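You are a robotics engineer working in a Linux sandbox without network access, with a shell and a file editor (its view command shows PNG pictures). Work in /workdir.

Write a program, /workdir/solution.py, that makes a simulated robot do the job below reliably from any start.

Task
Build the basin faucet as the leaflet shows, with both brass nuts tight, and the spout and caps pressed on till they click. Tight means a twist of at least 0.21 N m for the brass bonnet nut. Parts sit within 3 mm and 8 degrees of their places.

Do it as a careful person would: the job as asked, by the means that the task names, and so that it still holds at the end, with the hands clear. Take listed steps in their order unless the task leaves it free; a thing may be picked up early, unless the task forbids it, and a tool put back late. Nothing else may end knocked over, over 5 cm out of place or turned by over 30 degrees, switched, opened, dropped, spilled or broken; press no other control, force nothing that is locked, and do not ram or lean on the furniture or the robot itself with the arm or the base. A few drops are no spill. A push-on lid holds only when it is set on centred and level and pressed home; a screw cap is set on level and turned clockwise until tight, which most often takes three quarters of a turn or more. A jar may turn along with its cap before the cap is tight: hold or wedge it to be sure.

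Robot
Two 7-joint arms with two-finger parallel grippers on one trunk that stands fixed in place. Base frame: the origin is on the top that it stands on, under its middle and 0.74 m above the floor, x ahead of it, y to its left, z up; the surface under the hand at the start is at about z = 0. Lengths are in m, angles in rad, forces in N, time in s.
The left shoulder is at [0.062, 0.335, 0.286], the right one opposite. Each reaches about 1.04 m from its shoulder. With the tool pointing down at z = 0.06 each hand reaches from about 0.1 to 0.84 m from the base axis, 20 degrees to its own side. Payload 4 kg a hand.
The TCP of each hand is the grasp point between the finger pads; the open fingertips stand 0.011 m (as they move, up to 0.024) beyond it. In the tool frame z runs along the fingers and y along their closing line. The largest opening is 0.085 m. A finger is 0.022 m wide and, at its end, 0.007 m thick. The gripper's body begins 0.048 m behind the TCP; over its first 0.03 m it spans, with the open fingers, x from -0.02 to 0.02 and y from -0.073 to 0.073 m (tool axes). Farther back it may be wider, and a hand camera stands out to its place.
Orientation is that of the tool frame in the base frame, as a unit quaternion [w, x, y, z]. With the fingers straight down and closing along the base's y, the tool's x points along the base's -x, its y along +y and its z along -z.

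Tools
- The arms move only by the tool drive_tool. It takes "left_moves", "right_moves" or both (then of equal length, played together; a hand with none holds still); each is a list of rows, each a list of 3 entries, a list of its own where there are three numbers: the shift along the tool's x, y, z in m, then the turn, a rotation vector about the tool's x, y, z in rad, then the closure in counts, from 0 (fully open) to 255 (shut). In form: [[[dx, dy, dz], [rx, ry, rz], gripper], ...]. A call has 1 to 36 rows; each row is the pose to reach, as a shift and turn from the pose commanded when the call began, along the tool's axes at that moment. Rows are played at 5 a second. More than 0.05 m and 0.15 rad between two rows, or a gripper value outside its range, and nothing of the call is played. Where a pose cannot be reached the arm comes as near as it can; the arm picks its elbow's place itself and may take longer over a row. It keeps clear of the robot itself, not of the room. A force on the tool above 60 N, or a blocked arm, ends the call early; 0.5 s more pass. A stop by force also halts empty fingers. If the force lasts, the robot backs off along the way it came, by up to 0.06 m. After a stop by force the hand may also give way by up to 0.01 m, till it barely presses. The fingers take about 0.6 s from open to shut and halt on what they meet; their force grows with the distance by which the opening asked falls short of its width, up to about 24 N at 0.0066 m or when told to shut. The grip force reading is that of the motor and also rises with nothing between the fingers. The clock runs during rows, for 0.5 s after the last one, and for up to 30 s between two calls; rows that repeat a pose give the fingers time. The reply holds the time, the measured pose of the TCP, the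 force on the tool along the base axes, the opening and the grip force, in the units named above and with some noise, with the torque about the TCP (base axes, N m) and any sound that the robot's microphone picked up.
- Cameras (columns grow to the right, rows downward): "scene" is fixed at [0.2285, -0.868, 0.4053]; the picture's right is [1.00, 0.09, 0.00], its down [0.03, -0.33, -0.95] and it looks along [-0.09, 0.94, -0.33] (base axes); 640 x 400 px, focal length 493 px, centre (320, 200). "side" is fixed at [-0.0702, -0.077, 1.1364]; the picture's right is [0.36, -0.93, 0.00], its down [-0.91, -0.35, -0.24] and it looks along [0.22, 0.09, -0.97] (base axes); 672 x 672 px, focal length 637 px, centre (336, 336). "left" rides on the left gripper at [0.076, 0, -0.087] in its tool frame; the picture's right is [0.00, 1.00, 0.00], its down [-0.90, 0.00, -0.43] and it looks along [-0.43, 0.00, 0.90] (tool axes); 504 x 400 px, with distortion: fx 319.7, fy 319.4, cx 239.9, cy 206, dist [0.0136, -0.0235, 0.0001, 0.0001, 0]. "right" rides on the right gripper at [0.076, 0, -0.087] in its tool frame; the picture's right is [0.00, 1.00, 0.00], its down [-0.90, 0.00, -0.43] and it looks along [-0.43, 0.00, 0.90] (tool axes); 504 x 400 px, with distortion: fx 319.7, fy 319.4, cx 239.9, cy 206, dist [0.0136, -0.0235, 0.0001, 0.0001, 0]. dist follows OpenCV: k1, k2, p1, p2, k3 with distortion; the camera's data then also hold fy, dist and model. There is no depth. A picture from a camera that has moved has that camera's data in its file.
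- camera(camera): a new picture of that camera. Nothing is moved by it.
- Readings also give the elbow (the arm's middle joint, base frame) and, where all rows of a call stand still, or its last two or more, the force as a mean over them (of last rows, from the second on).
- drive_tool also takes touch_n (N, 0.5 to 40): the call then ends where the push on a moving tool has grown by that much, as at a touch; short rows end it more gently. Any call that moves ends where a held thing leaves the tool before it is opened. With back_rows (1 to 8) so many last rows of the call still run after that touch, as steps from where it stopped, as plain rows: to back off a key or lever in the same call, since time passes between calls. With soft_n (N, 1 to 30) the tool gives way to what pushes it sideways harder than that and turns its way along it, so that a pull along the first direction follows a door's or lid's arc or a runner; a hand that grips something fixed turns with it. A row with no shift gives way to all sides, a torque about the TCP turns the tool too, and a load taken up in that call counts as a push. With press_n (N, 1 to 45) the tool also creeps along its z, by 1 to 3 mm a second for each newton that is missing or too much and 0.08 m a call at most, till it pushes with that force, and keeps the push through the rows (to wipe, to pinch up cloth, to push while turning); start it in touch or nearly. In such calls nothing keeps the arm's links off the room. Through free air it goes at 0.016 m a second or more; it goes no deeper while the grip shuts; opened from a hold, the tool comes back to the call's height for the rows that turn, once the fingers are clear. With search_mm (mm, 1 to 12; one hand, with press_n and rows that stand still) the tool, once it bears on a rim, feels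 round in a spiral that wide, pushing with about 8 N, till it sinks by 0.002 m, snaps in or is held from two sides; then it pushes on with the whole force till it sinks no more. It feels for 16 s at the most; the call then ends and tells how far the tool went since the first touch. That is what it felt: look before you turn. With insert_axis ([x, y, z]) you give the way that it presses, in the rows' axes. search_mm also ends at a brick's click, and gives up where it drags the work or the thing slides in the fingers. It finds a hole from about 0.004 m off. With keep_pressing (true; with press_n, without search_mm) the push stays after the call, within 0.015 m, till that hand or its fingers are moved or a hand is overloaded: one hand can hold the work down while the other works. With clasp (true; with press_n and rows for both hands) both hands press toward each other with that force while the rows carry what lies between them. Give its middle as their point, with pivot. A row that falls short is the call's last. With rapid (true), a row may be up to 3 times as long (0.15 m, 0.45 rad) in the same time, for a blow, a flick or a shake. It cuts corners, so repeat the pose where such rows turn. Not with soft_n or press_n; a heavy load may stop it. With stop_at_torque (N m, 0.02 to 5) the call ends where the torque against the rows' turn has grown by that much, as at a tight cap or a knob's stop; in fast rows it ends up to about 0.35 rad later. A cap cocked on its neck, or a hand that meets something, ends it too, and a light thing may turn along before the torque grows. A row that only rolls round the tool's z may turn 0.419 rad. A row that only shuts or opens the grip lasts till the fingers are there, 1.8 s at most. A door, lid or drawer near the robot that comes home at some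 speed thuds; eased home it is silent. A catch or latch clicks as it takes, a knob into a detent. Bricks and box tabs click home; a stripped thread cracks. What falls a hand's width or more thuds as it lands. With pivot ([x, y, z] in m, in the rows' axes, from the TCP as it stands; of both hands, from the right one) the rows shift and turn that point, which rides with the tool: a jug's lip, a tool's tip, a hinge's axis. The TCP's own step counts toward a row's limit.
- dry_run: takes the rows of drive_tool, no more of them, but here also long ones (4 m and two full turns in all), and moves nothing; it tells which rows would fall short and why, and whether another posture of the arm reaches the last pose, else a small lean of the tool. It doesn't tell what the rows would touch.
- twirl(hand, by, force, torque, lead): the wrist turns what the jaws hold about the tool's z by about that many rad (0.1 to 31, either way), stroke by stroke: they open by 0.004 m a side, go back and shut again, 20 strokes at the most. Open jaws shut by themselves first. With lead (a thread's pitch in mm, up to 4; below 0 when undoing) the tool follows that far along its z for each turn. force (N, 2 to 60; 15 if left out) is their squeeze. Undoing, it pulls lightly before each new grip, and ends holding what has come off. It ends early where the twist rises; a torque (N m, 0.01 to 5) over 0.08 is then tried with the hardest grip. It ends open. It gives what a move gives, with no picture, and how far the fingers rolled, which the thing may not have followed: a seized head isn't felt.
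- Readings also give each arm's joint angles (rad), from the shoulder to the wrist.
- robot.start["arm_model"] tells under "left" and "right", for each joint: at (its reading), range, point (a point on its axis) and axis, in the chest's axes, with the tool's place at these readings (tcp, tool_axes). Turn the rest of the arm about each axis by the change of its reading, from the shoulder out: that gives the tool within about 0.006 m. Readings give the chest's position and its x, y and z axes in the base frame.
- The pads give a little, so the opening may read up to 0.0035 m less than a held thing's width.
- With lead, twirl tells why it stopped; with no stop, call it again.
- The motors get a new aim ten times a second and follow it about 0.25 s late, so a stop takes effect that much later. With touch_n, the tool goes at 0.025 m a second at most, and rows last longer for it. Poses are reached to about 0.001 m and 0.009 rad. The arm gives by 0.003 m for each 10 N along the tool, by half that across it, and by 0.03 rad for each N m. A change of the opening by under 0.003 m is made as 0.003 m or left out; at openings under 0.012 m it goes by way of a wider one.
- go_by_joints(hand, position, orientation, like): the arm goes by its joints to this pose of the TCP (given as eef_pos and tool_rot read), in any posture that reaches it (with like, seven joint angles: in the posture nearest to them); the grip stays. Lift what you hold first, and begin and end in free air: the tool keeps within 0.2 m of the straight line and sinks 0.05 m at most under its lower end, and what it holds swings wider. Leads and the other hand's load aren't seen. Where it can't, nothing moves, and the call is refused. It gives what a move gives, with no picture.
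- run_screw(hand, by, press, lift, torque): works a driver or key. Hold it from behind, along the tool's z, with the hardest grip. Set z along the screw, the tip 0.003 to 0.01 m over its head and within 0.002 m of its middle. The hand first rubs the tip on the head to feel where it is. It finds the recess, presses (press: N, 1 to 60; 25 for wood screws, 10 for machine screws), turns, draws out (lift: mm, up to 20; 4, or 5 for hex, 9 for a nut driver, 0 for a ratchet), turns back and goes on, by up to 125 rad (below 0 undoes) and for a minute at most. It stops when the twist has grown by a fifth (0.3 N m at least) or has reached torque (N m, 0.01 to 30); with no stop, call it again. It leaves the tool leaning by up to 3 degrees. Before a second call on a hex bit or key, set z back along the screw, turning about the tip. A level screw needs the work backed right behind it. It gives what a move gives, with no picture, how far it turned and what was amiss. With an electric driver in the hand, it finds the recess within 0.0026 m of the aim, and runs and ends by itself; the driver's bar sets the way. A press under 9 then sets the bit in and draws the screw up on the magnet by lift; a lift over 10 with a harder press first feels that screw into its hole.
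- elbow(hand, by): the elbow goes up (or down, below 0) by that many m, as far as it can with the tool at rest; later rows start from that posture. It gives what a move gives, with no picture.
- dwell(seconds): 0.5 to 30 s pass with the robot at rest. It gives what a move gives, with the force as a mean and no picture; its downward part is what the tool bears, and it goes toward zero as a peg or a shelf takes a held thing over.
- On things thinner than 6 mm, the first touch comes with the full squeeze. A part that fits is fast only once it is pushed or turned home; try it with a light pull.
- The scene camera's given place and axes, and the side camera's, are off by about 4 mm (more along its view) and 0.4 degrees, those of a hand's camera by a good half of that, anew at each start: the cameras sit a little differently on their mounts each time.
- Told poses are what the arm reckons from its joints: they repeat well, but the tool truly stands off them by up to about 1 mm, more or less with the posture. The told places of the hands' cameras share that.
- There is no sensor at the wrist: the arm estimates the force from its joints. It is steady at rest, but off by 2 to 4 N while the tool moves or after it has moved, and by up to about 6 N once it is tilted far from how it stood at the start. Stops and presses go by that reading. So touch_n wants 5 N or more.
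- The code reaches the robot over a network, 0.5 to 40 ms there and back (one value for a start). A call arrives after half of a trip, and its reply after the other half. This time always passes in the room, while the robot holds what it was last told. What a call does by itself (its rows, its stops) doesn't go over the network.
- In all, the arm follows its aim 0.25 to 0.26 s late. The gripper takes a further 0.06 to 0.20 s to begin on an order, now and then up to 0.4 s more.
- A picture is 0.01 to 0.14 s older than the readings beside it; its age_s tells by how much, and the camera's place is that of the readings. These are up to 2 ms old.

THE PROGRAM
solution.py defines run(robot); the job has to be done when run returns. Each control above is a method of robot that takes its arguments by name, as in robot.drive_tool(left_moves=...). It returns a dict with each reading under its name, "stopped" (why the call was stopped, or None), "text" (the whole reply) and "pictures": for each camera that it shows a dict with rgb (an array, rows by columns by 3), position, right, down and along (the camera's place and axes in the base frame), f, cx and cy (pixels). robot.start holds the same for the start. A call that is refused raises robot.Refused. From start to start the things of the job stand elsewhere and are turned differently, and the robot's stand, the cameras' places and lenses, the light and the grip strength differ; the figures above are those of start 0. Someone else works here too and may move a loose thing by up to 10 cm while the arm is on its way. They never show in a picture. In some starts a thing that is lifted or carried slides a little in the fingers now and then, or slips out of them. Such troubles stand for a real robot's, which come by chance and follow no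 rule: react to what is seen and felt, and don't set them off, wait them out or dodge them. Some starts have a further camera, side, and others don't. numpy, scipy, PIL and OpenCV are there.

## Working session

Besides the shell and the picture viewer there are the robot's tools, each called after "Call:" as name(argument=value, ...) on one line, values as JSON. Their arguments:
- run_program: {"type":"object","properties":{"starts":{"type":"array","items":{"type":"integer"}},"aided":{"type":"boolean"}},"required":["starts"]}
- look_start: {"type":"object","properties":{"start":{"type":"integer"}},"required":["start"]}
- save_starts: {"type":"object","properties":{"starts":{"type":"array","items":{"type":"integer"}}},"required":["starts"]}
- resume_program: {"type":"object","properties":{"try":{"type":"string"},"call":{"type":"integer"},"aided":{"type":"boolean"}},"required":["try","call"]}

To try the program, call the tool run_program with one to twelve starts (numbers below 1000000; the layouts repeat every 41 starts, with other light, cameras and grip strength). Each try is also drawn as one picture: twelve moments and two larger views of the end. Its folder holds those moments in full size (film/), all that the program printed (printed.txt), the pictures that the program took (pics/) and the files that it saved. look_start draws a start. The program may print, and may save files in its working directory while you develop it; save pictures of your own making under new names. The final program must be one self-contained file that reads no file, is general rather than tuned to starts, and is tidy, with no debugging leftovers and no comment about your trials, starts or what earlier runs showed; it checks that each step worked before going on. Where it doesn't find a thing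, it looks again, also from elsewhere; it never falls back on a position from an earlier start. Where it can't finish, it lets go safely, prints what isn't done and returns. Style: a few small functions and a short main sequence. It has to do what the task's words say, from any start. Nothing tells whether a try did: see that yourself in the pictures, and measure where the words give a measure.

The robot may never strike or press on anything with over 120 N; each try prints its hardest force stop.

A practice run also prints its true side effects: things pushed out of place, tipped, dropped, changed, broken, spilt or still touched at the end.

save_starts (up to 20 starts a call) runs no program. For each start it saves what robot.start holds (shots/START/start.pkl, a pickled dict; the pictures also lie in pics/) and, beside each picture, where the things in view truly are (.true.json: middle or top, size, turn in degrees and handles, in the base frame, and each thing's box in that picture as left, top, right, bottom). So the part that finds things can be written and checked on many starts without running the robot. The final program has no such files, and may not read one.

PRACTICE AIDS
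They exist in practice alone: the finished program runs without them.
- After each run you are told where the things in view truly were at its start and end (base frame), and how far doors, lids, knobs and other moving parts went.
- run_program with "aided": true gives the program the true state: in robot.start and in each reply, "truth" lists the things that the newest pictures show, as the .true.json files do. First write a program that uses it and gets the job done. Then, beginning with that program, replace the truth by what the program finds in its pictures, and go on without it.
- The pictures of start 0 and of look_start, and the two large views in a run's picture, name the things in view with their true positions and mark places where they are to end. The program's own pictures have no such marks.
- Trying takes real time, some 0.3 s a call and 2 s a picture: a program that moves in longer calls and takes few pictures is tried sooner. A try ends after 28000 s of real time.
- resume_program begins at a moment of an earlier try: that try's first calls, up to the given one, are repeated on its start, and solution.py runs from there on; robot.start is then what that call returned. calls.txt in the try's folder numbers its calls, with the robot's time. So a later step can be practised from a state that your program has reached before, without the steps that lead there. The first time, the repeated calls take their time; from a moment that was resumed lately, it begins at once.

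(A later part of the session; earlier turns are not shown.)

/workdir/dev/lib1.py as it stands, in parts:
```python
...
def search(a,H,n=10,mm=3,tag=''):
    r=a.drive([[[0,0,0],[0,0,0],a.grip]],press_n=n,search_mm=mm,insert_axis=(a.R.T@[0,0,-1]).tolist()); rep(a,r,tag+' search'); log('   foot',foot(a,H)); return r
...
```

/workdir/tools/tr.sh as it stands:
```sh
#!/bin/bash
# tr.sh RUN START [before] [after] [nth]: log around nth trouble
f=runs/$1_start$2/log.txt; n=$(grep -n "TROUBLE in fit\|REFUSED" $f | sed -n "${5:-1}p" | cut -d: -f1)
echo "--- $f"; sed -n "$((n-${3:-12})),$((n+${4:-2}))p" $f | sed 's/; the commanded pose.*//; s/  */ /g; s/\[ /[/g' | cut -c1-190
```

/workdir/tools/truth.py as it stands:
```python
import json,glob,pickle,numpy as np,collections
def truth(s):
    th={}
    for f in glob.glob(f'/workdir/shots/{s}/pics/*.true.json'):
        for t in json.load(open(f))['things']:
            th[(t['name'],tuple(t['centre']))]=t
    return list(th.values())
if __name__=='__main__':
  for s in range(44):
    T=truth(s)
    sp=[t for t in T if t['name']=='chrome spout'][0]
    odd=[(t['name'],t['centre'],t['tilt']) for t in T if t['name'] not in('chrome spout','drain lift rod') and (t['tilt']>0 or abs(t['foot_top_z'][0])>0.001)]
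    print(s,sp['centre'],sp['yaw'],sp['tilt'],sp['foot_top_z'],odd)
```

Call:
run_program(starts=[112,113,114,115,116,117,118,119,120,121,122,123], aided=true)

```text
start 112: the program ran to its end; ended at 1522 s after 869 calls; force stops 0; side effects: none; picture: runs/022_start112/film.png
truly, at the start (base frame, m): rubber seat middle [0.214, 0.061, 0.004], turned 67.0 degrees; red valve cartridge middle [0.459, 0.426, 0.031], turned -162.0 degrees; chrome valve cover middle [0.251, 0.358, 0.021], turned 99.0 degrees; cross handle middle [0.307, -0.148, 0.01], turned -109.0 degrees; rubber seat middle [0.204, 0.28, 0.004], turned 104.0 degrees; blue valve cartridge middle [0.149, 0.19, 0.031], turned -144.0 degrees; chrome valve cover middle [0.347, 0.454, 0.021], turned 2.0 degrees; cross handle middle [0.156, -0.057, 0.01], turned -137.0 degrees; nylon bushing middle [0.408, 0.091, 0.005], turned -117.0 degrees; chrome spout collar middle [0.408, -0.02, 0.007], turned 174.0 degrees; drain lift rod middle [0.355, 0.26, 0.062], turned -100.0 degrees; brass bonnet nut middle [0.263, 0.483, 0.009], turned 61.0 degrees; red index cap middle [0.321, -0.301, 0.007], turned -58.0 degrees; brass bonnet nut middle [0.159, 0.087, 0.009], turned -53.0 degrees; blue index cap middle [0.396, -0.171, 0.007], turned 166.0 degrees; chrome spout middle [0.385, -0.427, 0.013], turned 169.0 degrees
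truly, at the end (base frame, m): rubber seat middle [0.304, -0.02, 0.034], turned 62.0 degrees; red valve cartridge middle [0.305, 0.14, 0.069], turned -91.0 degrees; chrome valve cover middle [0.305, -0.02, 0.051], turned 81.0 degrees; cross handle middle [0.305, 0.14, 0.082], turned -90.0 degrees; blue valve cartridge middle [0.305, -0.02, 0.069], turned 89.0 degrees; chrome valve cover middle [0.305, 0.14, 0.051], turned -87.0 degrees; cross handle middle [0.305, -0.02, 0.082], turned -91.0 degrees; nylon bushing middle [0.305, 0.06, 0.035], turned -132.0 degrees; chrome spout collar middle [0.305, 0.06, 0.037], turned -171.0 degrees; drain lift rod middle [0.35, 0.062, 0.086], turned -91.0 degrees; brass bonnet nut middle [0.305, 0.14, 0.055], turned -78.0 degrees; red index cap middle [0.305, 0.14, 0.099], turned -28.0 degrees; brass bonnet nut middle [0.305, -0.02, 0.055], turned -74.0 degrees; blue index cap middle [0.305, -0.02, 0.099], turned 166.0 degrees; chrome spout middle [0.254, 0.059, 0.089], turned -89.0 degrees
trouble: no rod is seen

start 113: the program ran to its end; ended at 2113 s after 1272 calls; force stops 0; side effects: none; picture: runs/022_start113/film.png
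truly, at the start (base frame, m): rubber seat middle [0.174, 0.343, 0.004], turned -95.0 degrees; red valve cartridge middle [0.515, 0.386, 0.031], turned 52.0 degrees; chrome valve cover middle [0.172, 0.034, 0.021], turned 20.0 degrees; cross handle middle [0.291, -0.247, 0.01], turned 129.0 degrees; rubber seat middle [0.404, 0.18, 0.004], turned 1.0 degrees; blue valve cartridge middle [0.322, 0.37, 0.031], turned 28.0 degrees; chrome valve cover middle [0.294, 0.279, 0.021], turned 71.0 degrees; cross handle middle [0.196, -0.125, 0.01], turned -8.0 degrees; nylon bushing middle [0.368, -0.424, 0.005], turned -121.0 degrees; chrome spout collar middle [0.434, 0.053, 0.007], turned -151.0 degrees; drain lift rod middle [0.414, 0.284, 0.062], turned -91.0 degrees; brass bonnet nut middle [0.222, 0.156, 0.009], turned -179.0 degrees; red index cap middle [0.342, -0.123, 0.007], turned 44.0 degrees; brass bonnet nut middle [0.069, 0.203, 0.009], turned 133.0 degrees; blue index cap middle [0.409, -0.033, 0.007], turned -129.0 degrees; chrome spout middle [0.466, -0.261, 0.022], turned -1.0 degrees
truly, at the end (base frame, m): rubber seat middle [0.305, -0.02, 0.034], turned 43.0 degrees; red valve cartridge middle [0.305, 0.14, 0.069], turned 89.0 degrees; chrome valve cover middle [0.305, -0.021, 0.051], turned 5.0 degrees; cross handle middle [0.305, 0.14, 0.082], turned -180.0 degrees; rubber seat middle [0.306, 0.14, 0.034], turned 17.0 degrees; blue valve cartridge middle [0.305, -0.02, 0.069], turned -91.0 degrees; chrome valve cover middle [0.305, 0.139, 0.051], turned -16.0 degrees; cross handle middle [0.305, -0.02, 0.082], turned 0.0 degrees; nylon bushing middle [0.305, 0.06, 0.035], turned 165.0 degrees; chrome spout collar middle [0.305, 0.06, 0.037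], turned -126.0 degrees; drain lift rod middle [0.451, 0.145, 0.005], turned 66.0 degrees; brass bonnet nut middle [0.305, -0.02, 0.055], turned 115.0 degrees; red index cap middle [0.305, 0.14, 0.099], turned 59.0 degrees; brass bonnet nut middle [0.305, 0.14, 0.055], turned 68.0 degrees; blue index cap middle [0.305, -0.02, 0.099], turned -145.0 degrees; chrome spout middle [0.254, 0.06, 0.089], turned -90.0 degrees
trouble: the fingers don't hold the bushing
trouble: the collar slipped
trouble: the rod slipped
trouble: the fingers don't hold the rod
trouble: the rod can't be reached
trouble: the fingers don't hold the rod
trouble: the fingers don't hold the rod
not done: rod

start 114: the program ran to its end; ended at 1473 s after 812 calls; force stops 0; side effects: none; picture: runs/022_start114/film.png
truly, at the start (base frame, m): rubber seat middle [0.429, 0.068, 0.004], turned 96.0 degrees; red valve cartridge middle [0.18, 0.163, 0.031], turned -43.0 degrees; chrome valve cover middle [0.312, 0.419, 0.021], turned 175.0 degrees; cross handle middle [0.315, -0.144, 0.01], turned -79.0 degrees; rubber seat middle [0.507, 0.505, 0.004], turned -17.0 degrees; blue valve cartridge middle [0.392, 0.466, 0.031], turned -153.0 degrees; chrome valve cover middle [0.316, 0.311, 0.021], turned -137.0 degrees; cross handle middle [0.165, -0.155, 0.01], turned -92.0 degrees; nylon bushing middle [0.205, -0.025, 0.005], turned 27.0 degrees; chrome spout collar middle [0.218, -0.3, 0.007], turned -112.0 degrees; drain lift rod middle [0.448, 0.234, 0.062], turned -84.0 degrees; brass bonnet nut middle [0.229, 0.436, 0.009], turned -82.0 degrees; red index cap middle [0.465, 0.012, 0.007], turned 155.0 degrees; brass bonnet nut middle [0.156, 0.322, 0.009],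 turned 100.0 degrees; blue index cap middle [0.202, 0.05, 0.007], turned -173.0 degrees; chrome spout middle [0.527, -0.332, 0.013], turned -78.0 degrees
truly, at the end (base frame, m): rubber seat middle [0.305, 0.14, 0.034], turned 96.0 degrees; red valve cartridge middle [0.305, 0.14, 0.069], turned -91.0 degrees; chrome valve cover middle [0.312, 0.419, 0.021], turned 175.0 degrees; cross handle middle [0.315, -0.144, 0.01], turned -79.0 degrees; rubber seat middle [0.305, -0.02, 0.034], turned -89.0 degrees; blue valve cartridge middle [0.305, -0.021, 0.069], turned 90.0 degrees; chrome valve cover middle [0.316, 0.311, 0.021], turned -137.0 degrees; cross handle middle [0.165, -0.155, 0.01], turned -92.0 degrees; nylon bushing middle [0.205, -0.025, 0.005], turned 27.0 degrees; chrome spout collar middle [0.218, -0.3, 0.007], turned -112.0 degrees; drain lift rod middle [0.448, 0.234, 0.062], turned -84.0 degrees; brass bonnet nut middle [0.305, 0.14, 0.055], turned 171.0 degrees; red index cap middle [0.465, 0.012, 0.007], turned 155.0 degrees; brass bonnet nut middle [0.156, 0.322, 0.009], turned 100.0 degrees; blue index cap middle [0.202, 0.05, 0.007], turned -173.0 degrees; chrome spout middle [0.527, -0.332, 0.013], turned -78.0 degrees
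trouble: the nut can't be reached
trouble: the nut can't be reached
trouble: the nut can't be reached
trouble: the nut can't be reached
trouble: the nut can't be reached
trouble: the nut can't be reached
trouble: the nut can't be reached
trouble: the nut can't be reached
trouble: the nut can't be reached
not done: nut, cover, cover, bushing, collar, spout, handle, handle, red cap, blue cap, rod

start 115: the program ran to its end; ended at 726 s after 440 calls; force stops 0; side effects: none; picture: runs/022_start115/film.png
truly, at the start (base frame, m): rubber seat middle [0.496, 0.407, 0.004], turned -80.0 degrees; red valve cartridge middle [0.289, 0.516, 0.031], turned -16.0 degrees; chrome valve cover middle [0.161, 0.344, 0.021], turned 125.0 degrees; cross handle middle [0.3, -0.213, 0.01], turned -127.0 degrees; blue valve cartridge middle [0.276, 0.445, 0.031], turned -122.0 degrees; chrome valve cover middle [0.117, 0.665, 0.021], turned 82.0 degrees; cross handle middle [0.513, -0.082, 0.01], turned -30.0 degrees; nylon bushing middle [0.483, -0.003, 0.005], turned -50.0 degrees; chrome spout collar middle [0.244, -0.035, 0.007], turned -171.0 degrees; drain lift rod middle [0.4, 0.449, 0.062], turned -109.0 degrees; brass bonnet nut middle [0.528, 0.699, 0.009], turned -15.0 degrees; red index cap middle [0.143, 0.247, 0.007], turned -94.0 degrees; brass bonnet nut middle [0.436, 0.265, 0.009], turned 23.0 degrees; blue index cap middle [0.268, 0.091, 0.007], turned -97.0 degrees; chrome spout middle [0.402, 0.065, 0.017], turned 118.0 degrees; spout rest middle [0.425, -0.069, 0.036], turned 180.0 degrees
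truly, at the end (base frame, m): rubber seat middle [0.305, 0.34, 0.034], turned -77.0 degrees; red valve cartridge middle [0.289, 0.516, 0.031], turned -16.0 degrees; chrome valve cover middle [0.161, 0.344, 0.021], turned 125.0 degrees; cross handle middle [0.3, -0.213, 0.01], turned -127.0 degrees; rubber seat middle [0.305, 0.18, 0.034], turned 162.0 degrees; blue valve cartridge middle [0.276, 0.445, 0.031], turned -122.0 degrees; chrome valve cover middle [0.117, 0.665, 0.021], turned 82.0 degrees; cross handle middle [0.513, -0.082, 0.01], turned -30.0 degrees; nylon bushing middle [0.483, -0.003, 0.005], turned -50.0 degrees; chrome spout collar middle [0.244, -0.035, 0.007], turned -171.0 degrees; drain lift rod middle [0.4, 0.449, 0.062], turned -109.0 degrees; brass bonnet nut middle [0.528, 0.699, 0.009], turned -15.0 degrees; red index cap middle [0.143, 0.247, 0.007], turned -94.0 degrees; brass bonnet nut middle [0.436, 0.265, 0.009], turned 23.0 degrees; blue index cap middle [0.268, 0.091, 0.007], turned -97.0 degrees; chrome spout middle [0.402, 0.065, 0.017], turned 118.0 degrees
trouble: the left hand stopped short
trouble: the fingers don't hold the seat
trouble: the seat slipped
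trouble: the seat can't be reached
trouble: no seat is seen
not done: seat, red cartridge, blue cartridge, nut, nut, cover, cover, bushing, collar, spout, handle, handle, red cap, blue cap, rod

start 116: the program ran to its end; ended at 1474 s after 870 calls; force stops 0; side effects: none; picture: runs/022_start116/film.png
truly, at the start (base frame, m): rubber seat middle [0.191, 0.046, 0.004], turned -141.0 degrees; red valve cartridge middle [0.269, 0.236, 0.031], turned 87.0 degrees; chrome valve cover middle [0.171, 0.178, 0.021], turned -88.0 degrees; cross handle middle [0.311, -0.177, 0.01], turned -118.0 degrees; rubber seat middle [0.178, 0.367, 0.004], turned 145.0 degrees; blue valve cartridge middle [0.534, 0.437, 0.031], turned 21.0 degrees; chrome valve cover middle [0.313, 0.406, 0.021], turned -177.0 degrees; cross handle middle [0.128, -0.087, 0.01], turned -132.0 degrees; nylon bushing middle [0.448, 0.141, 0.005], turned 134.0 degrees; chrome spout collar middle [0.203, -0.33, 0.007], turned -30.0 degrees; drain lift rod middle [0.388, 0.275, 0.062], turned -93.0 degrees; brass bonnet nut middle [0.181, 0.273, 0.009], turned 172.0 degrees; red index cap middle [0.213, -0.093, 0.007], turned -152.0 degrees; brass bonnet nut middle [0.458, 0.043, 0.009], turned 89.0 degrees; blue index cap middle [0.41, -0.012, 0.007], turned -122.0 degrees; chrome spout middle [0.475, -0.122, 0.016], turned -138.0 degrees
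truly, at the end (base frame, m): rubber seat middle [0.305, -0.021, 0.034], turned -165.0 degrees; red valve cartridge middle [0.305, 0.14, 0.069], turned 89.0 degrees; chrome valve cover middle [0.305, -0.02, 0.051], turned -73.0 degrees; cross handle middle [0.305, 0.14, 0.082], turned 180.0 degrees; rubber seat middle [0.305, 0.14, 0.034], turned -120.0 degrees; blue valve cartridge middle [0.305, -0.021, 0.069], turned -91.0 degrees; chrome valve cover middle [0.305, 0.14, 0.051], turned 46.0 degrees; cross handle middle [0.305, -0.02, 0.082], turned -90.0 degrees; nylon bushing middle [0.305, 0.06, 0.035], turned -166.0 degrees; chrome spout collar middle [0.305, 0.06, 0.037], turned -121.0 degrees; drain lift rod middle [0.341, 0.06, 0.087], turned -106.0 degrees; brass bonnet nut middle [0.305, -0.02, 0.055], turned 164.0 degrees; red index cap middle [0.305, 0.14, 0.099], turned -121.0 degrees; brass bonnet nut middle [0.305, 0.14, 0.055], turned 128.0 degrees; blue index cap middle [0.305, -0.021, 0.099], turned -137.0 degrees; chrome spout middle [0.254, 0.06, 0.089], turned -90.0 degrees
trouble: the rod is no longer where it was

start 117: the program ran to its end; ended at 1470 s after 826 calls; force stops 0; side effects: none; picture: runs/022_start117/film.png
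truly, at the start (base frame, m): rubber seat middle [0.713, 0.162, 0.004], turned 76.0 degrees; red valve cartridge middle [0.562, -0.051, 0.031], turned 91.0 degrees; chrome valve cover middle [0.875, -0.179, 0.021], turned -120.0 degrees; cross handle middle [0.041, 0.13, 0.01], turned 0.0 degrees; rubber seat middle [0.484, 0.158, 0.004], turned 63.0 degrees; blue valve cartridge middle [0.949, -0.166, 0.031], turned -173.0 degrees; chrome valve cover middle [0.987, 0.104, 0.021], turned -68.0 degrees; cross handle middle [0.189, 0.225, 0.01], turned 173.0 degrees; nylon bushing middle [0.313, -0.115, 0.005], turned -102.0 degrees; chrome spout collar middle [0.401, 0.143, 0.007], turned -68.0 degrees; drain lift rod middle [0.739, -0.057, 0.062], turned -172.0 degrees; brass bonnet nut middle [0.633, 0.264, 0.009], turned -154.0 degrees; red index cap middle [0.404, 0.203, 0.007], turned -164.0 degrees; brass bonnet nut middle [0.646, -0.109, 0.009], turned -61.0 degrees; blue index cap middle [0.356, -0.056, 0.007], turned -147.0 degrees; chrome spout middle [0.134, -0.141, 0.016], turned -128.0 degrees
truly, at the end (base frame, m): rubber seat middle [0.59, 0.045, 0.034], turned 65.0 degrees; red valve cartridge middle [0.59, 0.045, 0.069], turned 179.0 degrees; chrome valve cover middle [0.59, 0.044, 0.051], turned -15.0 degrees; cross handle middle [0.43, 0.045, 0.082], turned 0.0 degrees; rubber seat middle [0.43, 0.045, 0.034], turned 43.0 degrees; blue valve cartridge middle [0.43, 0.044, 0.069], turned -1.0 degrees; chrome valve cover middle [0.43, 0.045, 0.051], turned 53.0 degrees; cross handle middle [0.59, 0.045, 0.082], turned 90.0 degrees; nylon bushing middle [0.51, 0.044, 0.035], turned -147.0 degrees; chrome spout collar middle [0.51, 0.045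, 0.037], turned -83.0 degrees; drain lift rod middle [0.51, 0.008, 0.087], turned 168.0 degrees; brass bonnet nut middle [0.43, 0.045, 0.055], turned 112.0 degrees; red index cap middle [0.59, 0.045, 0.099], turned 166.0 degrees; brass bonnet nut middle [0.59, 0.045, 0.055], turned -125.0 degrees; blue index cap middle [0.43, 0.044, 0.099], turned -148.0 degrees; chrome spout middle [0.51, 0.096, 0.089], turned -180.0 degrees

start 118: the program ran to its end; ended at 1168 s after 674 calls; force stops 0; side effects: none; picture: runs/022_start118/film.png
truly, at the start (base frame, m): rubber seat middle [0.415, 0.389, 0.004], turned -7.0 degrees; red valve cartridge middle [0.455, -0.05, 0.031], turned 155.0 degrees; chrome valve cover middle [0.447, 0.069, 0.021], turned 75.0 degrees; cross handle middle [0.21, -0.368, 0.01], turned -82.0 degrees; rubber seat middle [0.388, 0.451, 0.004], turned -168.0 degrees; blue valve cartridge middle [0.432, 0.217, 0.031], turned 12.0 degrees; chrome valve cover middle [0.44, 0.331, 0.021], turned 114.0 degrees; cross handle middle [0.457, -0.167, 0.01], turned 42.0 degrees; nylon bushing middle [0.35, -0.168, 0.005], turned -64.0 degrees; chrome spout collar middle [0.187, 0.087, 0.007], turned -83.0 degrees; drain lift rod middle [0.304, 0.216, 0.062], turned -101.0 degrees; brass bonnet nut middle [0.117, 0.202, 0.009], turned 159.0 degrees; red index cap middle [0.454, -0.347, 0.007], turned -145.0 degrees; brass bonnet nut middle [0.206, 0.304, 0.009], turned -99.0 degrees; blue index cap middle [0.144, -0.056, 0.007], turned 64.0 degrees; chrome spout middle [0.413, -0.3, 0.019], turned 113.0 degrees
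truly, at the end (base frame, m): rubber seat middle [0.305, 0.09, 0.034], turned -13.0 degrees; red valve cartridge middle [0.305, 0.09, 0.069], turned 89.0 degrees; chrome valve cover middle [0.447, 0.069, 0.021], turned 75.0 degrees; cross handle middle [0.21, -0.368, 0.01], turned -82.0 degrees; rubber seat middle [0.305, -0.07, 0.034], turned 123.0 degrees; blue valve cartridge middle [0.305, -0.07, 0.069], turned 90.0 degrees; chrome valve cover middle [0.44, 0.331, 0.021], turned 114.0 degrees; cross handle middle [0.457, -0.167, 0.01], turned 42.0 degrees; nylon bushing middle [0.35, -0.168, 0.005], turned -64.0 degrees; chrome spout collar middle [0.187, 0.087, 0.007], turned -83.0 degrees; drain lift rod middle [0.304, 0.216, 0.062], turned -101.0 degrees; brass bonnet nut middle [0.305, 0.09, 0.055], turned 168.0 degrees; red index cap middle [0.454, -0.347, 0.007], turned -145.0 degrees; brass bonnet nut middle [0.224, 0.285, 0.017], turned -89.0 degrees; blue index cap middle [0.144, -0.056, 0.007], turned 64.0 degrees; chrome spout middle [0.413, -0.3, 0.019], turned 113.0 degrees
trouble: the right arm has no free way
trouble: the nut slipped
trouble: the fingers don't hold the nut
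trouble: the fingers don't hold the nut
trouble: the fingers don't hold the nut
not done: nut, cover, cover, bushing, collar, spout, handle, handle, red cap, blue cap, rod

start 119: the program ran to its end; ended at 1599 s after 897 calls; force stops 0; side effects: none; picture: runs/022_start119/film.png
truly, at the start (base frame, m): rubber seat middle [0.188, 0.301, 0.004], turned 137.0 degrees; red valve cartridge middle [0.414, 0.033, 0.031], turned 13.0 degrees; chrome valve cover middle [0.535, 0.364, 0.021], turned 169.0 degrees; cross handle middle [0.421, -0.122, 0.01], turned -175.0 degrees; rubber seat middle [0.393, 0.42, 0.004], turned -175.0 degrees; blue valve cartridge middle [0.294, 0.266, 0.031], turned -154.0 degrees; chrome valve cover middle [0.235, 0.228, 0.021], turned -171.0 degrees; cross handle middle [0.355, -0.474, 0.01], turned -140.0 degrees; nylon bushing middle [0.162, -0.165, 0.005], turned 75.0 degrees; chrome spout collar middle [0.084, -0.079, 0.007], turned 176.0 degrees; drain lift rod middle [0.434, 0.207, 0.062], turned -79.0 degrees; brass bonnet nut middle [0.297, 0.152, 0.009], turned -25.0 degrees; red index cap middle [0.269, -0.492, 0.007], turned 80.0 degrees; brass bonnet nut middle [0.159, 0.138, 0.009], turned -63.0 degrees; blue index cap middle [0.147, -0.098, 0.007], turned 50.0 degrees; chrome spout middle [0.345, -0.284, 0.016], turned -160.0 degrees
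truly, at the end (base frame, m): rubber seat middle [0.306, -0.12, 0.034], turned -120.0 degrees; red valve cartridge middle [0.305, 0.04, 0.069], turned 89.0 degrees; chrome valve cover middle [0.305, 0.04, 0.051], turned 108.0 degrees; cross handle middle [0.305, -0.12, 0.082], turned -180.0 degrees; rubber seat middle [0.305, 0.039, 0.034], turned 108.0 degrees; blue valve cartridge middle [0.305, -0.12, 0.069], turned 89.0 degrees; chrome valve cover middle [0.305, -0.12, 0.051], turned 77.0 degrees; cross handle middle [0.305, 0.04, 0.082], turned -90.0 degrees; nylon bushing middle [0.305, -0.04, 0.035], turned 136.0 degrees; chrome spout collar middle [0.306, -0.04, 0.037], turned -125.0 degrees; drain lift rod middle [0.343, -0.04, 0.087], turned -62.0 degrees; brass bonnet nut middle [0.305, -0.12, 0.055], turned -104.0 degrees; red index cap middle [0.305, 0.04, 0.099], turned -176.0 degrees; brass bonnet nut middle [0.305, 0.04, 0.055], turned -110.0 degrees; blue index cap middle [0.305, -0.12, 0.099], turned 66.0 degrees; chrome spout middle [0.254, -0.039, 0.089], turned -91.0 degrees
trouble: the cover is no longer where it was

start 120: the program ran to its end; ended at 1658 s after 968 calls; force stops 0; side effects: none; picture: runs/022_start120/film.png
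truly, at the start (base frame, m): rubber seat middle [0.463, 0.411, 0.004], turned -156.0 degrees; red valve cartridge middle [0.277, 0.644, 0.031], turned 115.0 degrees; chrome valve cover middle [0.187, 0.679, 0.021], turned -153.0 degrees; cross handle middle [0.204, -0.125, 0.01], turned 2.0 degrees; rubber seat middle [0.227, 0.482, 0.004], turned -71.0 degrees; blue valve cartridge middle [0.297, 0.579, 0.031], turned -106.0 degrees; chrome valve cover middle [0.174, 0.378, 0.021], turned -37.0 degrees; cross handle middle [0.337, -0.177, 0.01], turned -158.0 degrees; nylon bushing middle [0.585, 0.036, 0.005], turned -22.0 degrees; chrome spout collar middle [0.192, 0.246, 0.007], turned -72.0 degrees; drain lift rod middle [0.399, 0.45, 0.062], turned -79.0 degrees; brass bonnet nut middle [0.077, 0.456, 0.009], turned -4.0 degrees; red index cap middle [0.446, 0.06, 0.007], turned -5.0 degrees; brass bonnet nut middle [0.436, 0.36, 0.009], turned 139.0 degrees; blue index cap middle [0.264, -0.027, 0.007], turned -11.0 degrees; chrome spout middle [0.244, 0.088, 0.013], turned 149.0 degrees
truly, at the end (base frame, m): rubber seat middle [0.305, 0.34, 0.034], turned -159.0 degrees; chrome valve cover middle [0.305, 0.18, 0.051], turned 43.0 degrees; cross handle middle [0.305, 0.18, 0.082], turned 0.0 degrees; rubber seat middle [0.305, 0.18, 0.034], turned 133.0 degrees; chrome valve cover middle [0.305, 0.34, 0.051], turned 7.0 degrees; cross handle middle [0.305, 0.34, 0.082], turned -90.0 degrees; nylon bushing middle [0.305, 0.26, 0.035], turned -21.0 degrees; chrome spout collar middle [0.305, 0.26, 0.037], turned -87.0 degrees; drain lift rod middle [0.42, 0.314, 0.005], turned -151.0 degrees; red index cap middle [0.305, 0.34, 0.099], turned 25.0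 degrees; brass bonnet nut middle [0.305, 0.34, 0.055], turned 126.0 degrees; blue index cap middle [0.305, 0.18, 0.099], turned -10.0 degrees; chrome spout middle [0.254, 0.26, 0.089], turned -90.0 degrees
trouble: the rod can't be reached

start 121: the program ran to its end; ended at 1910 s after 1121 calls; force stops 0; side effects: none; picture: runs/022_start121/film.png
truly, at the start (base frame, m): rubber seat middle [0.44, 0.271, 0.004], turned 166.0 degrees; red valve cartridge middle [0.479, 0.226, 0.031], turned -96.0 degrees; chrome valve cover middle [0.145, 0.103, 0.021], turned -62.0 degrees; cross handle middle [0.216, -0.41, 0.01], turned -145.0 degrees; rubber seat middle [0.121, -0.063, 0.004], turned 51.0 degrees; blue valve cartridge middle [0.381, -0.069, 0.031], turned 34.0 degrees; chrome valve cover middle [0.166, 0.22, 0.021], turned 75.0 degrees; cross handle middle [0.052, -0.432, 0.01], turned -95.0 degrees; nylon bushing middle [0.31, -0.573, 0.005], turned 100.0 degrees; chrome spout collar middle [0.136, -0.133, 0.007], turned -123.0 degrees; drain lift rod middle [0.393, 0.095, 0.062], turned -67.0 degrees; brass bonnet nut middle [0.38, 0.396, 0.009], turned -153.0 degrees; red index cap middle [0.314, -0.476, 0.007], turned -5.0 degrees; brass bonnet nut middle [0.341, 0.299, 0.009], turned 159.0 degrees; blue index cap middle [0.55, -0.367, 0.007], turned 100.0 degrees; chrome spout middle [0.274, -0.251, 0.013], turned -30.0 degrees
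truly, at the end (base frame, m): rubber seat middle [0.255, -0.011, 0.034], turned 122.0 degrees; red valve cartridge middle [0.255, -0.01, 0.069], turned -90.0 degrees; chrome valve cover middle [0.255, -0.17, 0.051], turned -77.0 degrees; cross handle middle [0.255, -0.01, 0.082], turned 90.0 degrees; rubber seat middle [0.255, -0.17, 0.034], turned 42.0 degrees; blue valve cartridge middle [0.255, -0.17, 0.069], turned -91.0 degrees; chrome valve cover middle [0.255, -0.01, 0.051], turned 91.0 degrees; cross handle middle [0.052, -0.432, 0.01], turned -95.0 degrees; nylon bushing middle [0.255, -0.09, 0.035], turned 164.0 degrees; chrome spout collar middle [0.255, -0.09, 0.037], turned -78.0 degrees; drain lift rod middle [0.393, 0.095, 0.062], turned -67.0 degrees; brass bonnet nut middle [0.255, -0.17, 0.055], turned 94.0 degrees; red index cap middle [0.314, -0.476, 0.007], turned -5.0 degrees; brass bonnet nut middle [0.255, -0.01, 0.055], turned 154.0 degrees; blue index cap middle [0.55, -0.367, 0.007], turned 100.0 degrees; chrome spout middle [0.204, -0.097, 0.089], turned -82.0 degrees
trouble: the cover slipped
trouble: the right hand stopped short
trouble: the spout can't be reached
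trouble: the handle can't be reached
trouble: the handle can't be reached
trouble: the handle can't be reached
trouble: the handle can't be reached
trouble: the handle can't be reached
not done: handle, red cap, blue cap, rod

start 122: the program ran to its end; ended at 688 s after 404 calls; force stops 0; side effects: none; picture: runs/022_start122/film.png
truly, at the start (base frame, m): rubber seat middle [0.153, 0.054, 0.004], turned 4.0 degrees; red valve cartridge middle [0.257, 0.352, 0.031], turned -69.0 degrees; chrome valve cover middle [0.376, 0.024, 0.021], turned -10.0 degrees; cross handle middle [0.207, -0.451, 0.01], turned -5.0 degrees; rubber seat middle [0.217, 0.071, 0.004], turned -81.0 degrees; blue valve cartridge middle [0.315, 0.334, 0.031], turned 104.0 degrees; chrome valve cover middle [-0.002, 0.182, 0.021], turned 2.0 degrees; cross handle middle [-0.01, -0.451, 0.01], turned 177.0 degrees; nylon bushing middle [0.174, -0.005, 0.005], turned -75.0 degrees; chrome spout collar middle [0.387, -0.093, 0.007], turned -122.0 degrees; drain lift rod middle [0.383, 0.163, 0.062], turned -90.0 degrees; brass bonnet nut middle [0.09, -0.074, 0.009], turned 42.0 degrees; red index cap middle [0.378, -0.268, 0.007], turned 75.0 degrees; brass bonnet nut middle [0.253, 0.137, 0.009], turned 28.0 degrees; blue index cap middle [0.295, -0.433, 0.007], turned -12.0 degrees; chrome spout middle [0.203, -0.287, 0.013], turned -47.0 degrees
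truly, at the end (base frame, m): rubber seat middle [0.254, -0.01, 0.034], turned -18.0 degrees; red valve cartridge middle [0.257, 0.352, 0.031], turned -69.0 degrees; chrome valve cover middle [0.376, 0.024, 0.021], turned -10.0 degrees; cross handle middle [0.207, -0.451, 0.01], turned -5.0 degrees; rubber seat middle [0.256, -0.17, 0.034], turned -140.0 degrees; blue valve cartridge middle [0.315, 0.334, 0.031], turned 104.0 degrees; chrome valve cover middle [-0.002, 0.182, 0.021], turned 2.0 degrees; cross handle middle [-0.01, -0.451, 0.01], turned 177.0 degrees; nylon bushing middle [0.174, -0.005, 0.005], turned -75.0 degrees; chrome spout collar middle [0.387, -0.093, 0.007], turned -122.0 degrees; drain lift rod middle [0.383, 0.163, 0.062], turned -90.0 degrees; brass bonnet nut middle [0.09, -0.074, 0.009], turned 42.0 degrees; red index cap middle [0.378, -0.268, 0.007], turned 75.0 degrees; brass bonnet nut middle [0.253, 0.137, 0.009], turned 28.0 degrees; blue index cap middle [0.295, -0.433, 0.007], turned -12.0 degrees; chrome spout middle [0.203, -0.287, 0.013], turned -47.0 degrees
trouble: the seat slipped
trouble: the seat can't be reached
trouble: the seat can't be reached
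trouble: the seat can't be reached
trouble: the seat can't be reached
not done: seat, red cartridge, blue cartridge, nut, nut, cover, cover, bushing, collar, spout, handle, handle, red cap, blue cap, rod

start 123: the program ran to its end; ended at 1501 s after 827 calls; force stops 0; side effects: none; picture: runs/022_start123/film.png
truly, at the start (base frame, m): rubber seat middle [0.425, 0.113, 0.004], turned 84.0 degrees; red valve cartridge middle [0.184, 0.407, 0.031], turned 60.0 degrees; chrome valve cover middle [0.355, 0.449, 0.021], turned -152.0 degrees; cross handle middle [0.095, -0.208, 0.01], turned -167.0 degrees; rubber seat middle [0.151, 0.163, 0.004], turned 133.0 degrees; blue valve cartridge middle [0.224, 0.298, 0.031], turned -27.0 degrees; chrome valve cover middle [0.203, 0.541, 0.021], turned -9.0 degrees; cross handle middle [0.4, -0.007, 0.01], turned -18.0 degrees; nylon bushing middle [0.448, 0.27, 0.005], turned 56.0 degrees; chrome spout collar middle [0.157, 0.091, 0.007], turned -30.0 degrees; drain lift rod middle [0.428, 0.434, 0.062], turned -98.0 degrees; brass bonnet nut middle [0.449, 0.325, 0.009], turned -169.0 degrees; red index cap middle [0.313, -0.198, 0.007], turned 128.0 degrees; brass bonnet nut middle [0.576, 0.501, 0.009], turned -167.0 degrees; blue index cap middle [0.292, -0.328, 0.007], turned 85.0 degrees; chrome spout middle [0.24, -0.067, 0.013], turned -179.0 degrees
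truly, at the end (base frame, m): rubber seat middle [0.305, 0.241, 0.034], turned 108.0 degrees; red valve cartridge middle [0.305, 0.24, 0.069], turned 90.0 degrees; chrome valve cover middle [0.305, 0.24, 0.051], turned 148.0 degrees; cross handle middle [0.305, 0.081, 0.082], turned -90.0 degrees; rubber seat middle [0.305, 0.081, 0.034], turned 96.0 degrees; blue valve cartridge middle [0.305, 0.08, 0.069], turned 89.0 degrees; chrome valve cover middle [0.305, 0.08, 0.051], turned -84.0 degrees; cross handle middle [0.305, 0.241, 0.082], turned 90.0 degrees; nylon bushing middle [0.305, 0.16, 0.035], turned -18.0 degrees; chrome spout collar middle [0.305, 0.16, 0.037], turned -75.0 degrees; drain lift rod middle [0.344, 0.162, 0.087], turned -124.0 degrees; brass bonnet nut middle [0.305, 0.24, 0.055], turned -124.0 degrees; red index cap middle [0.305, 0.24, 0.099], turned 173.0 degrees; brass bonnet nut middle [0.305, 0.08, 0.055], turned 96.0 degrees; blue index cap middle [0.305, 0.08, 0.099], turned 99.0 degrees; chrome spout middle [0.254, 0.161, 0.089], turned -91.0 degrees
```

View /workdir/runs/022_start112/film.png

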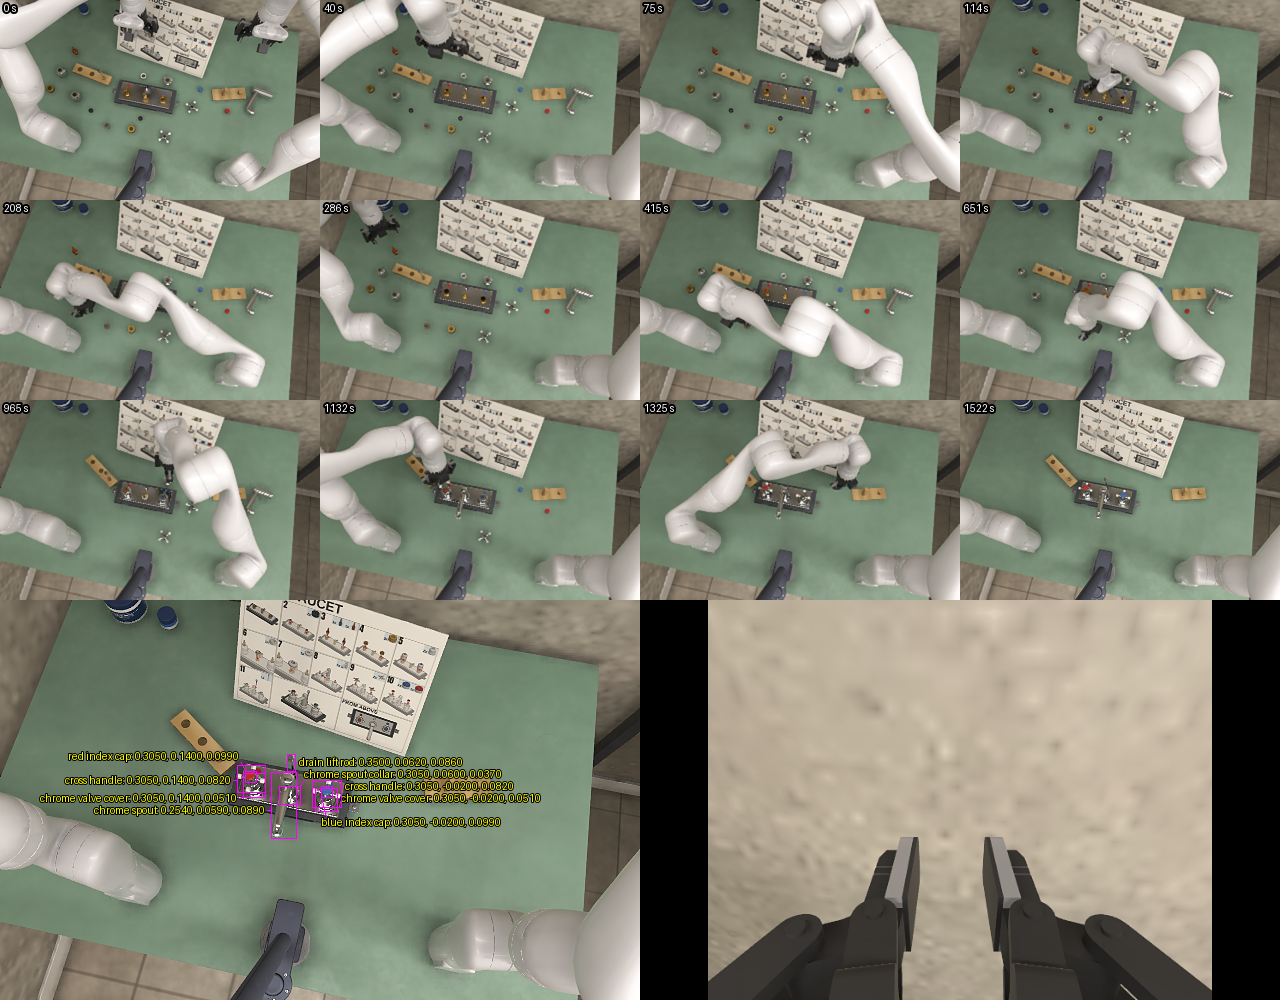

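```bash
cd /workdir; grep -h "check=" runs/022*/log.txt | sed 's/  */ /g' | wc -l; for s in 112 116 117 119 123; do grep  "check=\|=====" runs/022_start$s/log.txt | sed 's/  */ /g; s/\[ /[/g' | awk '/=====/{n=$6" "$7} /check=/{print n, $0}' | sed 's/ [0-9]* [0-9.]* check=//; s/cpu.*//' > /tmp/c$s; done; cat /tmp/c112; cat /tmp/c117
```

```text
120
seat (0,  v26 [0.21 0.66 0.58] true-est [1.26 0.01 -0.08] yaw 88.0/-15 tilt 0/0 
seat (0,  v33 [0.29 0.39 0.54] true-est [0.19 0.01 -0.08] yaw 62.0/-15 tilt 0/0 
red cartridge  v45 [0.29 0.77 0.52] true-est [1.26 -0.99 -0.08] yaw -90.0/90 tilt 0/0 
blue cartridge  v54 [0.43 0.81 0.54] true-est [1.18 0.01 -0.08] yaw 91.0/-180 tilt 0/0 
cover (0,  v73 [0.32 0.93 0.27] true-est [1.27 0.01 -0.08] yaw -87.0/-90 tilt 0/0 
cover (0,  v80 [0.5 0.96 0.36] true-est [1.19 0.01 -0.08] yaw 81.0/-15 tilt 0/0 
bushing (0,  v87 [0.35 0.59 0.62] true-est [1.24 0.01 -0.08] yaw -132.0/-15 tilt 0/0 
collar (0,  v94 [0.62 1. 0.51] true-est [1.24 0.01 -0.08] yaw -171.0/15 tilt 0/0 
spout (0,  v104 [0.37 0.99 0.67] true-est [-0.79 -0.96 2.89] yaw -89.0/-180 tilt 0/0 
handle (0,  v111 [0.2 0.97 0.41] true-est [1.25 0.01 -0.08] yaw -90.0/90 tilt 0/0 
handle (0,  v121 [0.18 0.95 0.42] true-est [1.17 0.01 -0.08] yaw -91.0/90 tilt 0/0 
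red cap  v128 [0.43 0.9 0.2 ] true-est [1.24 0.01 0.42] yaw -28.0/30 tilt 0/0 
blue cap  v135 [0.34 0.56 0.16] true-est [1.16 0.01 0.42] yaw 166.0/0 tilt 0/0 
rod (-39,  v159 [0.28 0.96 0.36] true-est [7.21 1.99 -0.56] yaw -91.0/45 tilt 4/0 
seat (0,  v27 [0.25 0.39 0.55] true-est [0.39 -0.16 0.27] yaw 65.0/-15 tilt 0/0 
seat (0,  v34 [0.25 0.46 0.57] true-est [0.39 -0.25 0.24] yaw 43.0/-15 tilt 0/0 
red cartridge  v44 [0.43 0.87 0.53] true-est [0.39 -0.16 0.27] yaw 180.0/90 tilt 0/0 
blue cartridge  v57 [0.33 0.76 0.54] true-est [0.39 -1.25 0.24] yaw 0.0/180 tilt 0/0 
cover (0,  v76 [0.45 0.98 0.25] true-est [0.39 -1.16 0.27] yaw -15.0/105 tilt 0/0 
cover (0,  v87 [0.35 0.93 0.03] true-est [0.39 -0.25 0.24] yaw 53.0/120 tilt 0/0 
bushing (0,  v94 [0.38 0.74 0.59] true-est [0.4 -1.21 0.25] yaw -147.0/-45 tilt 0/0 
collar (0,  v101 [0.61 1.01 0. ] true-est [0.4 -1.21 0.25] yaw -83.0/-15 tilt 0/0 
spout (0,  v111 [0.34 0.98 0.72] true-est [0.36 1.8 3.25] yaw -180.0/90 tilt 0/0 
handle (0,  v117 [0.21 0.94 0.27] true-est [0.39 -0.15 0.27] yaw 90.0/-90 tilt 0/0 
handle (0,  v128 [0.23 0.93 0.3 ] true-est [0.39 -0.25 0.24] yaw 0.0/-0 tilt 0/0 
red cap  v135 [0.47 0.9 0.29] true-est [0.38 -0.15 0.77] yaw 166.0/-30 tilt 0/0 
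blue cap  v142 [0.28 0.94 0.17] true-est [0.38 -1.25 0.74] yaw -148.0/-0 tilt 0/0 
rod (-39,  v149 [0.17 0.95 0.37] true-est [0.41 1.8 0.76] yaw 168.0/-0 tilt 2/0 
```

```bash
cd /workdir && tools/tr.sh 022 122 22 1; tools/tr.sh 022 115 8 1 1;  tools/tr.sh 022 115 10 1 2; tools/tr.sh 022 115 16 1 3
```

```text
--- runs/022_start122/log.txt
 136 260.8 . go_by l -> [218. 71.3 118.3] F [0.5 -1. -0.5] o 85.3 miss 0.6 dq 0.03
 137 261.9 . drive l 1 [-0. 0. 0.] -> [218.1 71.3 118.2] F [0.6 -1. -0.6] o 32.4 
 138 262.8 . drive l 2 [-0. 0. 0.] -> [218.1 71.2 118.2] F [0.6 -1. -0.6] o 32.4 
 139 266.2 . drive l 14 [-0. 0. 0.] -> [217.7 71.2 118.5] F [-1. -2.2 1.6] o 32.4 
 142 270.6 . drive l 14 [-0. -0. 0.] -> [217.6 70.9 118.3] F [1. -1.3 -0.4] o 32.4 
 144 271.6 sighted seat [217.63 70.84 0.59] 0.91
 144 271.6 review= v28 v29 [217.63 70.84 0.59] true-est [-0.63 0.16 -0.59] yaw -81.0/0 tilt 0/0 cpu 0.1
 144 271.6 grasp 
 145 272.8 . drive l 2 [0.23 -0.1 54.41] -> [217.7 71.1 63.2] F [0.4 -0.3 -1.3] o 32.4 
 146 274.9 . drive l 8 [0. 0. 35.] {'touch_n': 8} -> [217.9 71.2 28.6] F [-0.7 -1.1 -0.3] o 32.4 
 147 275.8 . drive l 1 [-0. 0. 0.] -> [217.9 71.2 28.6] F [-0.7 -1.2 -0.3] o 15.1 
 148 276.8 . drive l 2 [-0. 0. 0.] -> [217.9 71.2 28.7] F [-0.5 -1.2 -0.4] o 15.1 
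 150 277.8 feel_load= v30 [0.25 0. 28.11] [0.07 0.09] true-est [0.07 0.18 0.41] yaw -80.0/-0 tilt 3/0 cpu 0.1
 151 279.4 . drive l 5 [-0. 0. -40.] -> [218.3 70.9 69.3] F [-1.1 -1.3 0.5] o 15.1 
 151 279.4 set_on 
 151 279.4 line_up 
 152 280.4 . drive l 2 [-0. 0. -30.] -> [217.8 70.7 99.4] F [0.8 -2.7 0.4] o 15.1 
 153 283.2 . go_by l -> [255.1 -169.7 129.3] F [1.3 -0.5 -0.6] o 15.1 miss 0.4 dq 0.04
 154 286.5 . drive l 14 [0. 0. 0.] -> [255.4 -170.2 129.8] F [-1. -0.1 0.9] o 15.1 
 157 289.9 . drive l 14 [-0. 0. 0.] -> [255.1 -169.9 129.4] F [-0.1 -1.6 -0.3] o 0.0 STOP: stopped in row 10 (left hand): the held thing left the tool
 157 289.9 TROUBLE in line_up the seat slipped
 157 289.9 TROUBLE in set_on the seat slipped
 157 289.9 TROUBLE in fit the seat slipped
 157 289.9 free_hands 
--- runs/022_start115/log.txt
 150 281.9 . drive l 2 [0. 0. 0.] -> [339.8 -40.8 28.3] F [-0.2 0.2 0. ] o 31.2 
 151 283.2 . drive l 4 [0. 0. -30.] -> [338. -49.2 57.3] F [0.1 -0.5 -1.7] o 31.2 
 152 284.3 . drive l 3 [-0. 0. -60.] -> [332.6 -65.8 115.3] F [0.5 -0.2 -2. ] o 31.2 
 152 284.3 take 
 152 284.3 choose_way= right slant 0 goal [305.12 179.88 53.1 ] cpu 0.9
 153 287.2 . go_by l -> [582. -6.1 487.9] F [0. 1.1 -0.6] o 31.2 miss 0.8 dq 0.01
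 154 289.8 . go_by l -> [499.9 261.7 921.8] F [-1.3 1.5 -0.1] o 31.2 miss 3.5 dq 0.02
 154 289.8 TROUBLE in take the left hand stopped short
 154 289.8 TROUBLE in fit the left hand stopped short
 154 289.8 free_hands 
--- runs/022_start115/log.txt
 222 386.9 sighted seat [339.73 -39. 0.64] 0.92
 222 386.9 review= v47 v48 [339.73 -39. 0.64] true-est [0.27 0. -0.64] yaw 123.0/0 tilt 0/0 cpu 0.1
 222 386.9 grasp 
 223 388.1 . drive r 2 [0.03 -0.31 54.36] -> [339.7 -39.1 63.6] F [-0.5 -0.6 0. ] o 32.8 
 224 390.2 . drive r 8 [0. 0. 35.] {'touch_n': 8} -> [339.6 -39.3 28.8] F [1. 1.2 0.2] o 32.8 
 225 391.3 . drive r 1 [0. 0. 0.] -> [339.6 -39.3 28.7] F [1.1 1.2 0.2] o 0.0 
 226 392.2 . drive r 2 [0. 0. 0.] -> [339.6 -39.3 28.8] F [1. 1.2 0.2] o 0.0 
 228 393.2 TROUBLE in feel_load the fingers don't hold the seat
 228 393.2 TROUBLE in grasp the fingers don't hold the seat
 228 393.2 TROUBLE in take the fingers don't hold the seat
 228 393.2 TROUBLE in fit the fingers don't hold the seat
 228 393.2 free_hands 
--- runs/022_start115/log.txt
 300 513.3 . drive r 14 [0. -0. 0.] -> [315.4 8.3 118.5] F [0.3 -0.5 0.2] o 32.5 
 302 514.3 sighted seat [314.38 7.9 0.59] 0.93
 302 514.3 review= v64 v65 [314.38 7.9 0.59] true-est [0.62 0.1 -0.59] yaw 117.0/0 tilt 0/0 cpu 0.1
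 302 514.3 grasp 
 303 515.5 . drive r 2 [-1.14 -0.05 54.41] -> [314.1 8. 64. ] F [-0.1 -0.5 0.6] o 32.5 
 304 517.6 . drive r 8 [0. 0. 35.] {'touch_n': 8} -> [314.3 8. 28.2] F [0.8 -0.1 -0.2] o 32.5 
 305 518.5 . drive r 1 [0. 0. 0.] -> [314.1 8. 29.3] F [1.9 -0.1 -0.6] o 15.2 
 306 519.4 . drive r 2 [0. 0. 0.] -> [314.1 7.9 29.2] F [2. -0.1 -0.6] o 15.2 
 308 520.4 feel_load= v66 [0.23 0. 28.61] [0.1 0.13] true-est [0.62 0.09 -0.69] yaw 118.0/0 tilt 1/0 cpu 0.1
 309 522.1 . drive r 5 [0. 0. -40.] -> [314. 7.6 69.2] F [0.6 -0.4 0.6] o 14.7 
 309 522.1 set_on 
 309 522.1 line_up 
 310 524.4 . go_by r -> [305.1 180.6 130.3] F [0. 0.1 0.4] o 15.2 miss 0.8 dq 0.01
 311 526.6 . drive r 14 [0. 0. 0.] -> [305. 179.9 130. ] F [-0.7 -1.3 0.2] o 0.0 STOP: stopped in row 9 (right hand): the held thing left the tool
 311 526.6 TROUBLE in line_up the seat slipped
 311 526.6 TROUBLE in set_on the seat slipped
 311 526.6 TROUBLE in fit the seat slipped
 311 526.6 free_hands 
```

```bash
cd /workdir/dev && cat > u1.py <<'E'
import sys,re,glob
run=sys.argv[1]
for f in sorted(glob.glob(f'/workdir/runs/{run}_*/log.txt')):
    cur=None; out=[]
    for l in open(f):
        m=re.search(r'=========== (\d+) ([a-z ]+) \(',l)
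        if m: cur=[m.group(2).strip()[:8],0,0,0,'']; out.append(cur)
        if cur is None: continue
        if 'line_up' in l and 'TROUBLE' not in l: cur[1]+=1
        if "'touch_n': 6" in l: cur[2]+=1
        if 'search_mm' in l: cur[3]+=1
        m=re.search(r'check=.*tilt (\d+)',l)
        if m and m.group(1)!='0': cur[4]='t'+m.group(1)
    print(f.split('/')[-2][9:],' '.join(f'{c[0]}:{c[1]}/{c[2]}/{c[3]}{c[4]}' for c in out if c[1:]!=[1,1,0,'']))
E
python u1.py 022; cat > u2.py <<'E'
from data import *
import re,collections
S=collections.defaultdict(list)
for f in sorted(glob.glob(f'/workdir/runs/{sys.argv[1]}_*/log.txt')):
    for l in open(f):
        m=re.search(r'=========== (\d+) ([a-z ]+) \(',l)
        if m: k=m.group(2).strip()
        m=re.search(r'(review)=.*true-est \[(.*?)\].*tilt (\d+)',l)
        if m and int(m.group(3))<3: S[k].append(np.array(m.group(2).split(),float))
for k,v in S.items():
    v=np.array(v); v=v[abs(v).max(1)<5]; print(k,len(v),v.mean(0).round(2),v.std(0).round(2))
E
python u2.py 022; grep -h "review= \|grasp \|feel_load=" -A0 ../runs/022*/log.txt >/dev/null; for s in 112 113 114 116 117 118 119 120 121 123; do awk '/=========== 2 /{exit} /feel_load=/{print p} {p=$NF}' ../runs/022_start$s/log.txt | tr '\n' ' '; echo; done
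```

```text
112 red cart:2/3/1 spout:1/2/1 handle:2/4/2 rod:0/0/0 rod:2/3/1t4
113 red cart:2/4/2 blue car:2/3/1 cover:1/2/1 bushing:0/0/0 collar:0/0/0 rod:1/0/0 rod:0/0/0 rod:0/0/0 rod:0/0/0 rod:0/0/0
114 red cart:2/3/1 nut:0/0/0 nut:0/0/0 nut:0/0/0 nut:0/0/0 nut:0/0/0 nut:0/0/0 nut:0/0/0 nut:0/0/0 nut:0/0/0
115 seat:0/0/0 seat:0/0/0 seat:1/0/0 seat:0/0/0 seat:0/0/0
116 rod:0/0/0 rod:1/1/0t4
117 red cart:2/3/1 rod:1/2/1t2
118 red cart:2/3/1 blue car:2/3/1 nut:0/0/0 nut:0/0/0 nut:0/0/0 nut:0/0/0 nut:0/0/0
119 red cart:2/4/2 blue car:2/3/1 cover:0/0/0 rod:1/2/1t1
120 seat:2/3/1 cover:1/2/1 rod:0/0/0 rod:2/3/1t87
121 red cart:2/3/1 blue car:2/3/1 cover:0/0/0 cover:1/2/1 spout:0/0/0 spout:0/0/0 handle:0/0/0 handle:0/0/0 handle:0/0/0 handle:0/0/0 handle:0/0/0
122 seat:1/0/0 seat:0/0/0 seat:0/0/0 seat:0/0/0 seat:0/0/0
123 blue car:2/3/1 rod:1/2/1t1
seat 30 [ 0.33  0.04 -0.46] [0.56 0.42 0.28]
red cartridge 14 [ 0.4  -0.2  -0.27] [0.61 0.46 0.44]
blue cartridge 16 [ 0.78  0.14 -0.07] [0.49 0.4  0.23]
nut 22 [ 0.6   0.03 -0.28] [0.38 0.28 0.39]
cover 20 [0.53 0.19 0.04] [0.62 0.57 0.35]
bushing 9 [ 0.23 -0.08  0.36] [0.56 0.47 0.47]
collar 9 [ 0.37 -0.35 -0.02] [0.65 0.39 0.21]
handle 17 [ 0.52 -0.09 -0.29] [0.47 0.41 0.3 ]
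red cap 7 [-0.1  -0.04  0.23] [0.67 0.22 0.15]
blue cap 7 [-0.04  0.23  0.5 ] [0.38 0.35 0.18]
rod 4 [ 1.48 -0.32  0.21] [0.22 0.31 0.06]
15.6 15.6 15.6 15.6 
14.9 14.9 15.2 15.2 14.9 14.9 
16.1 16.1 16.1 16.1 
15.1 15.1 15.1 15.1 15.1 15.1 
15.6 15.6 16.1 16.1 
16.0 16.0 16.0 16.0 
16.4 16.4 16.0 16.0 16.4 16.4 
16.1 15.7 16.1 16.1 15.7 15.7 15.7 
14.8 14.8 15.1 15.1 
15.1 15.1 15.1 15.1 
```

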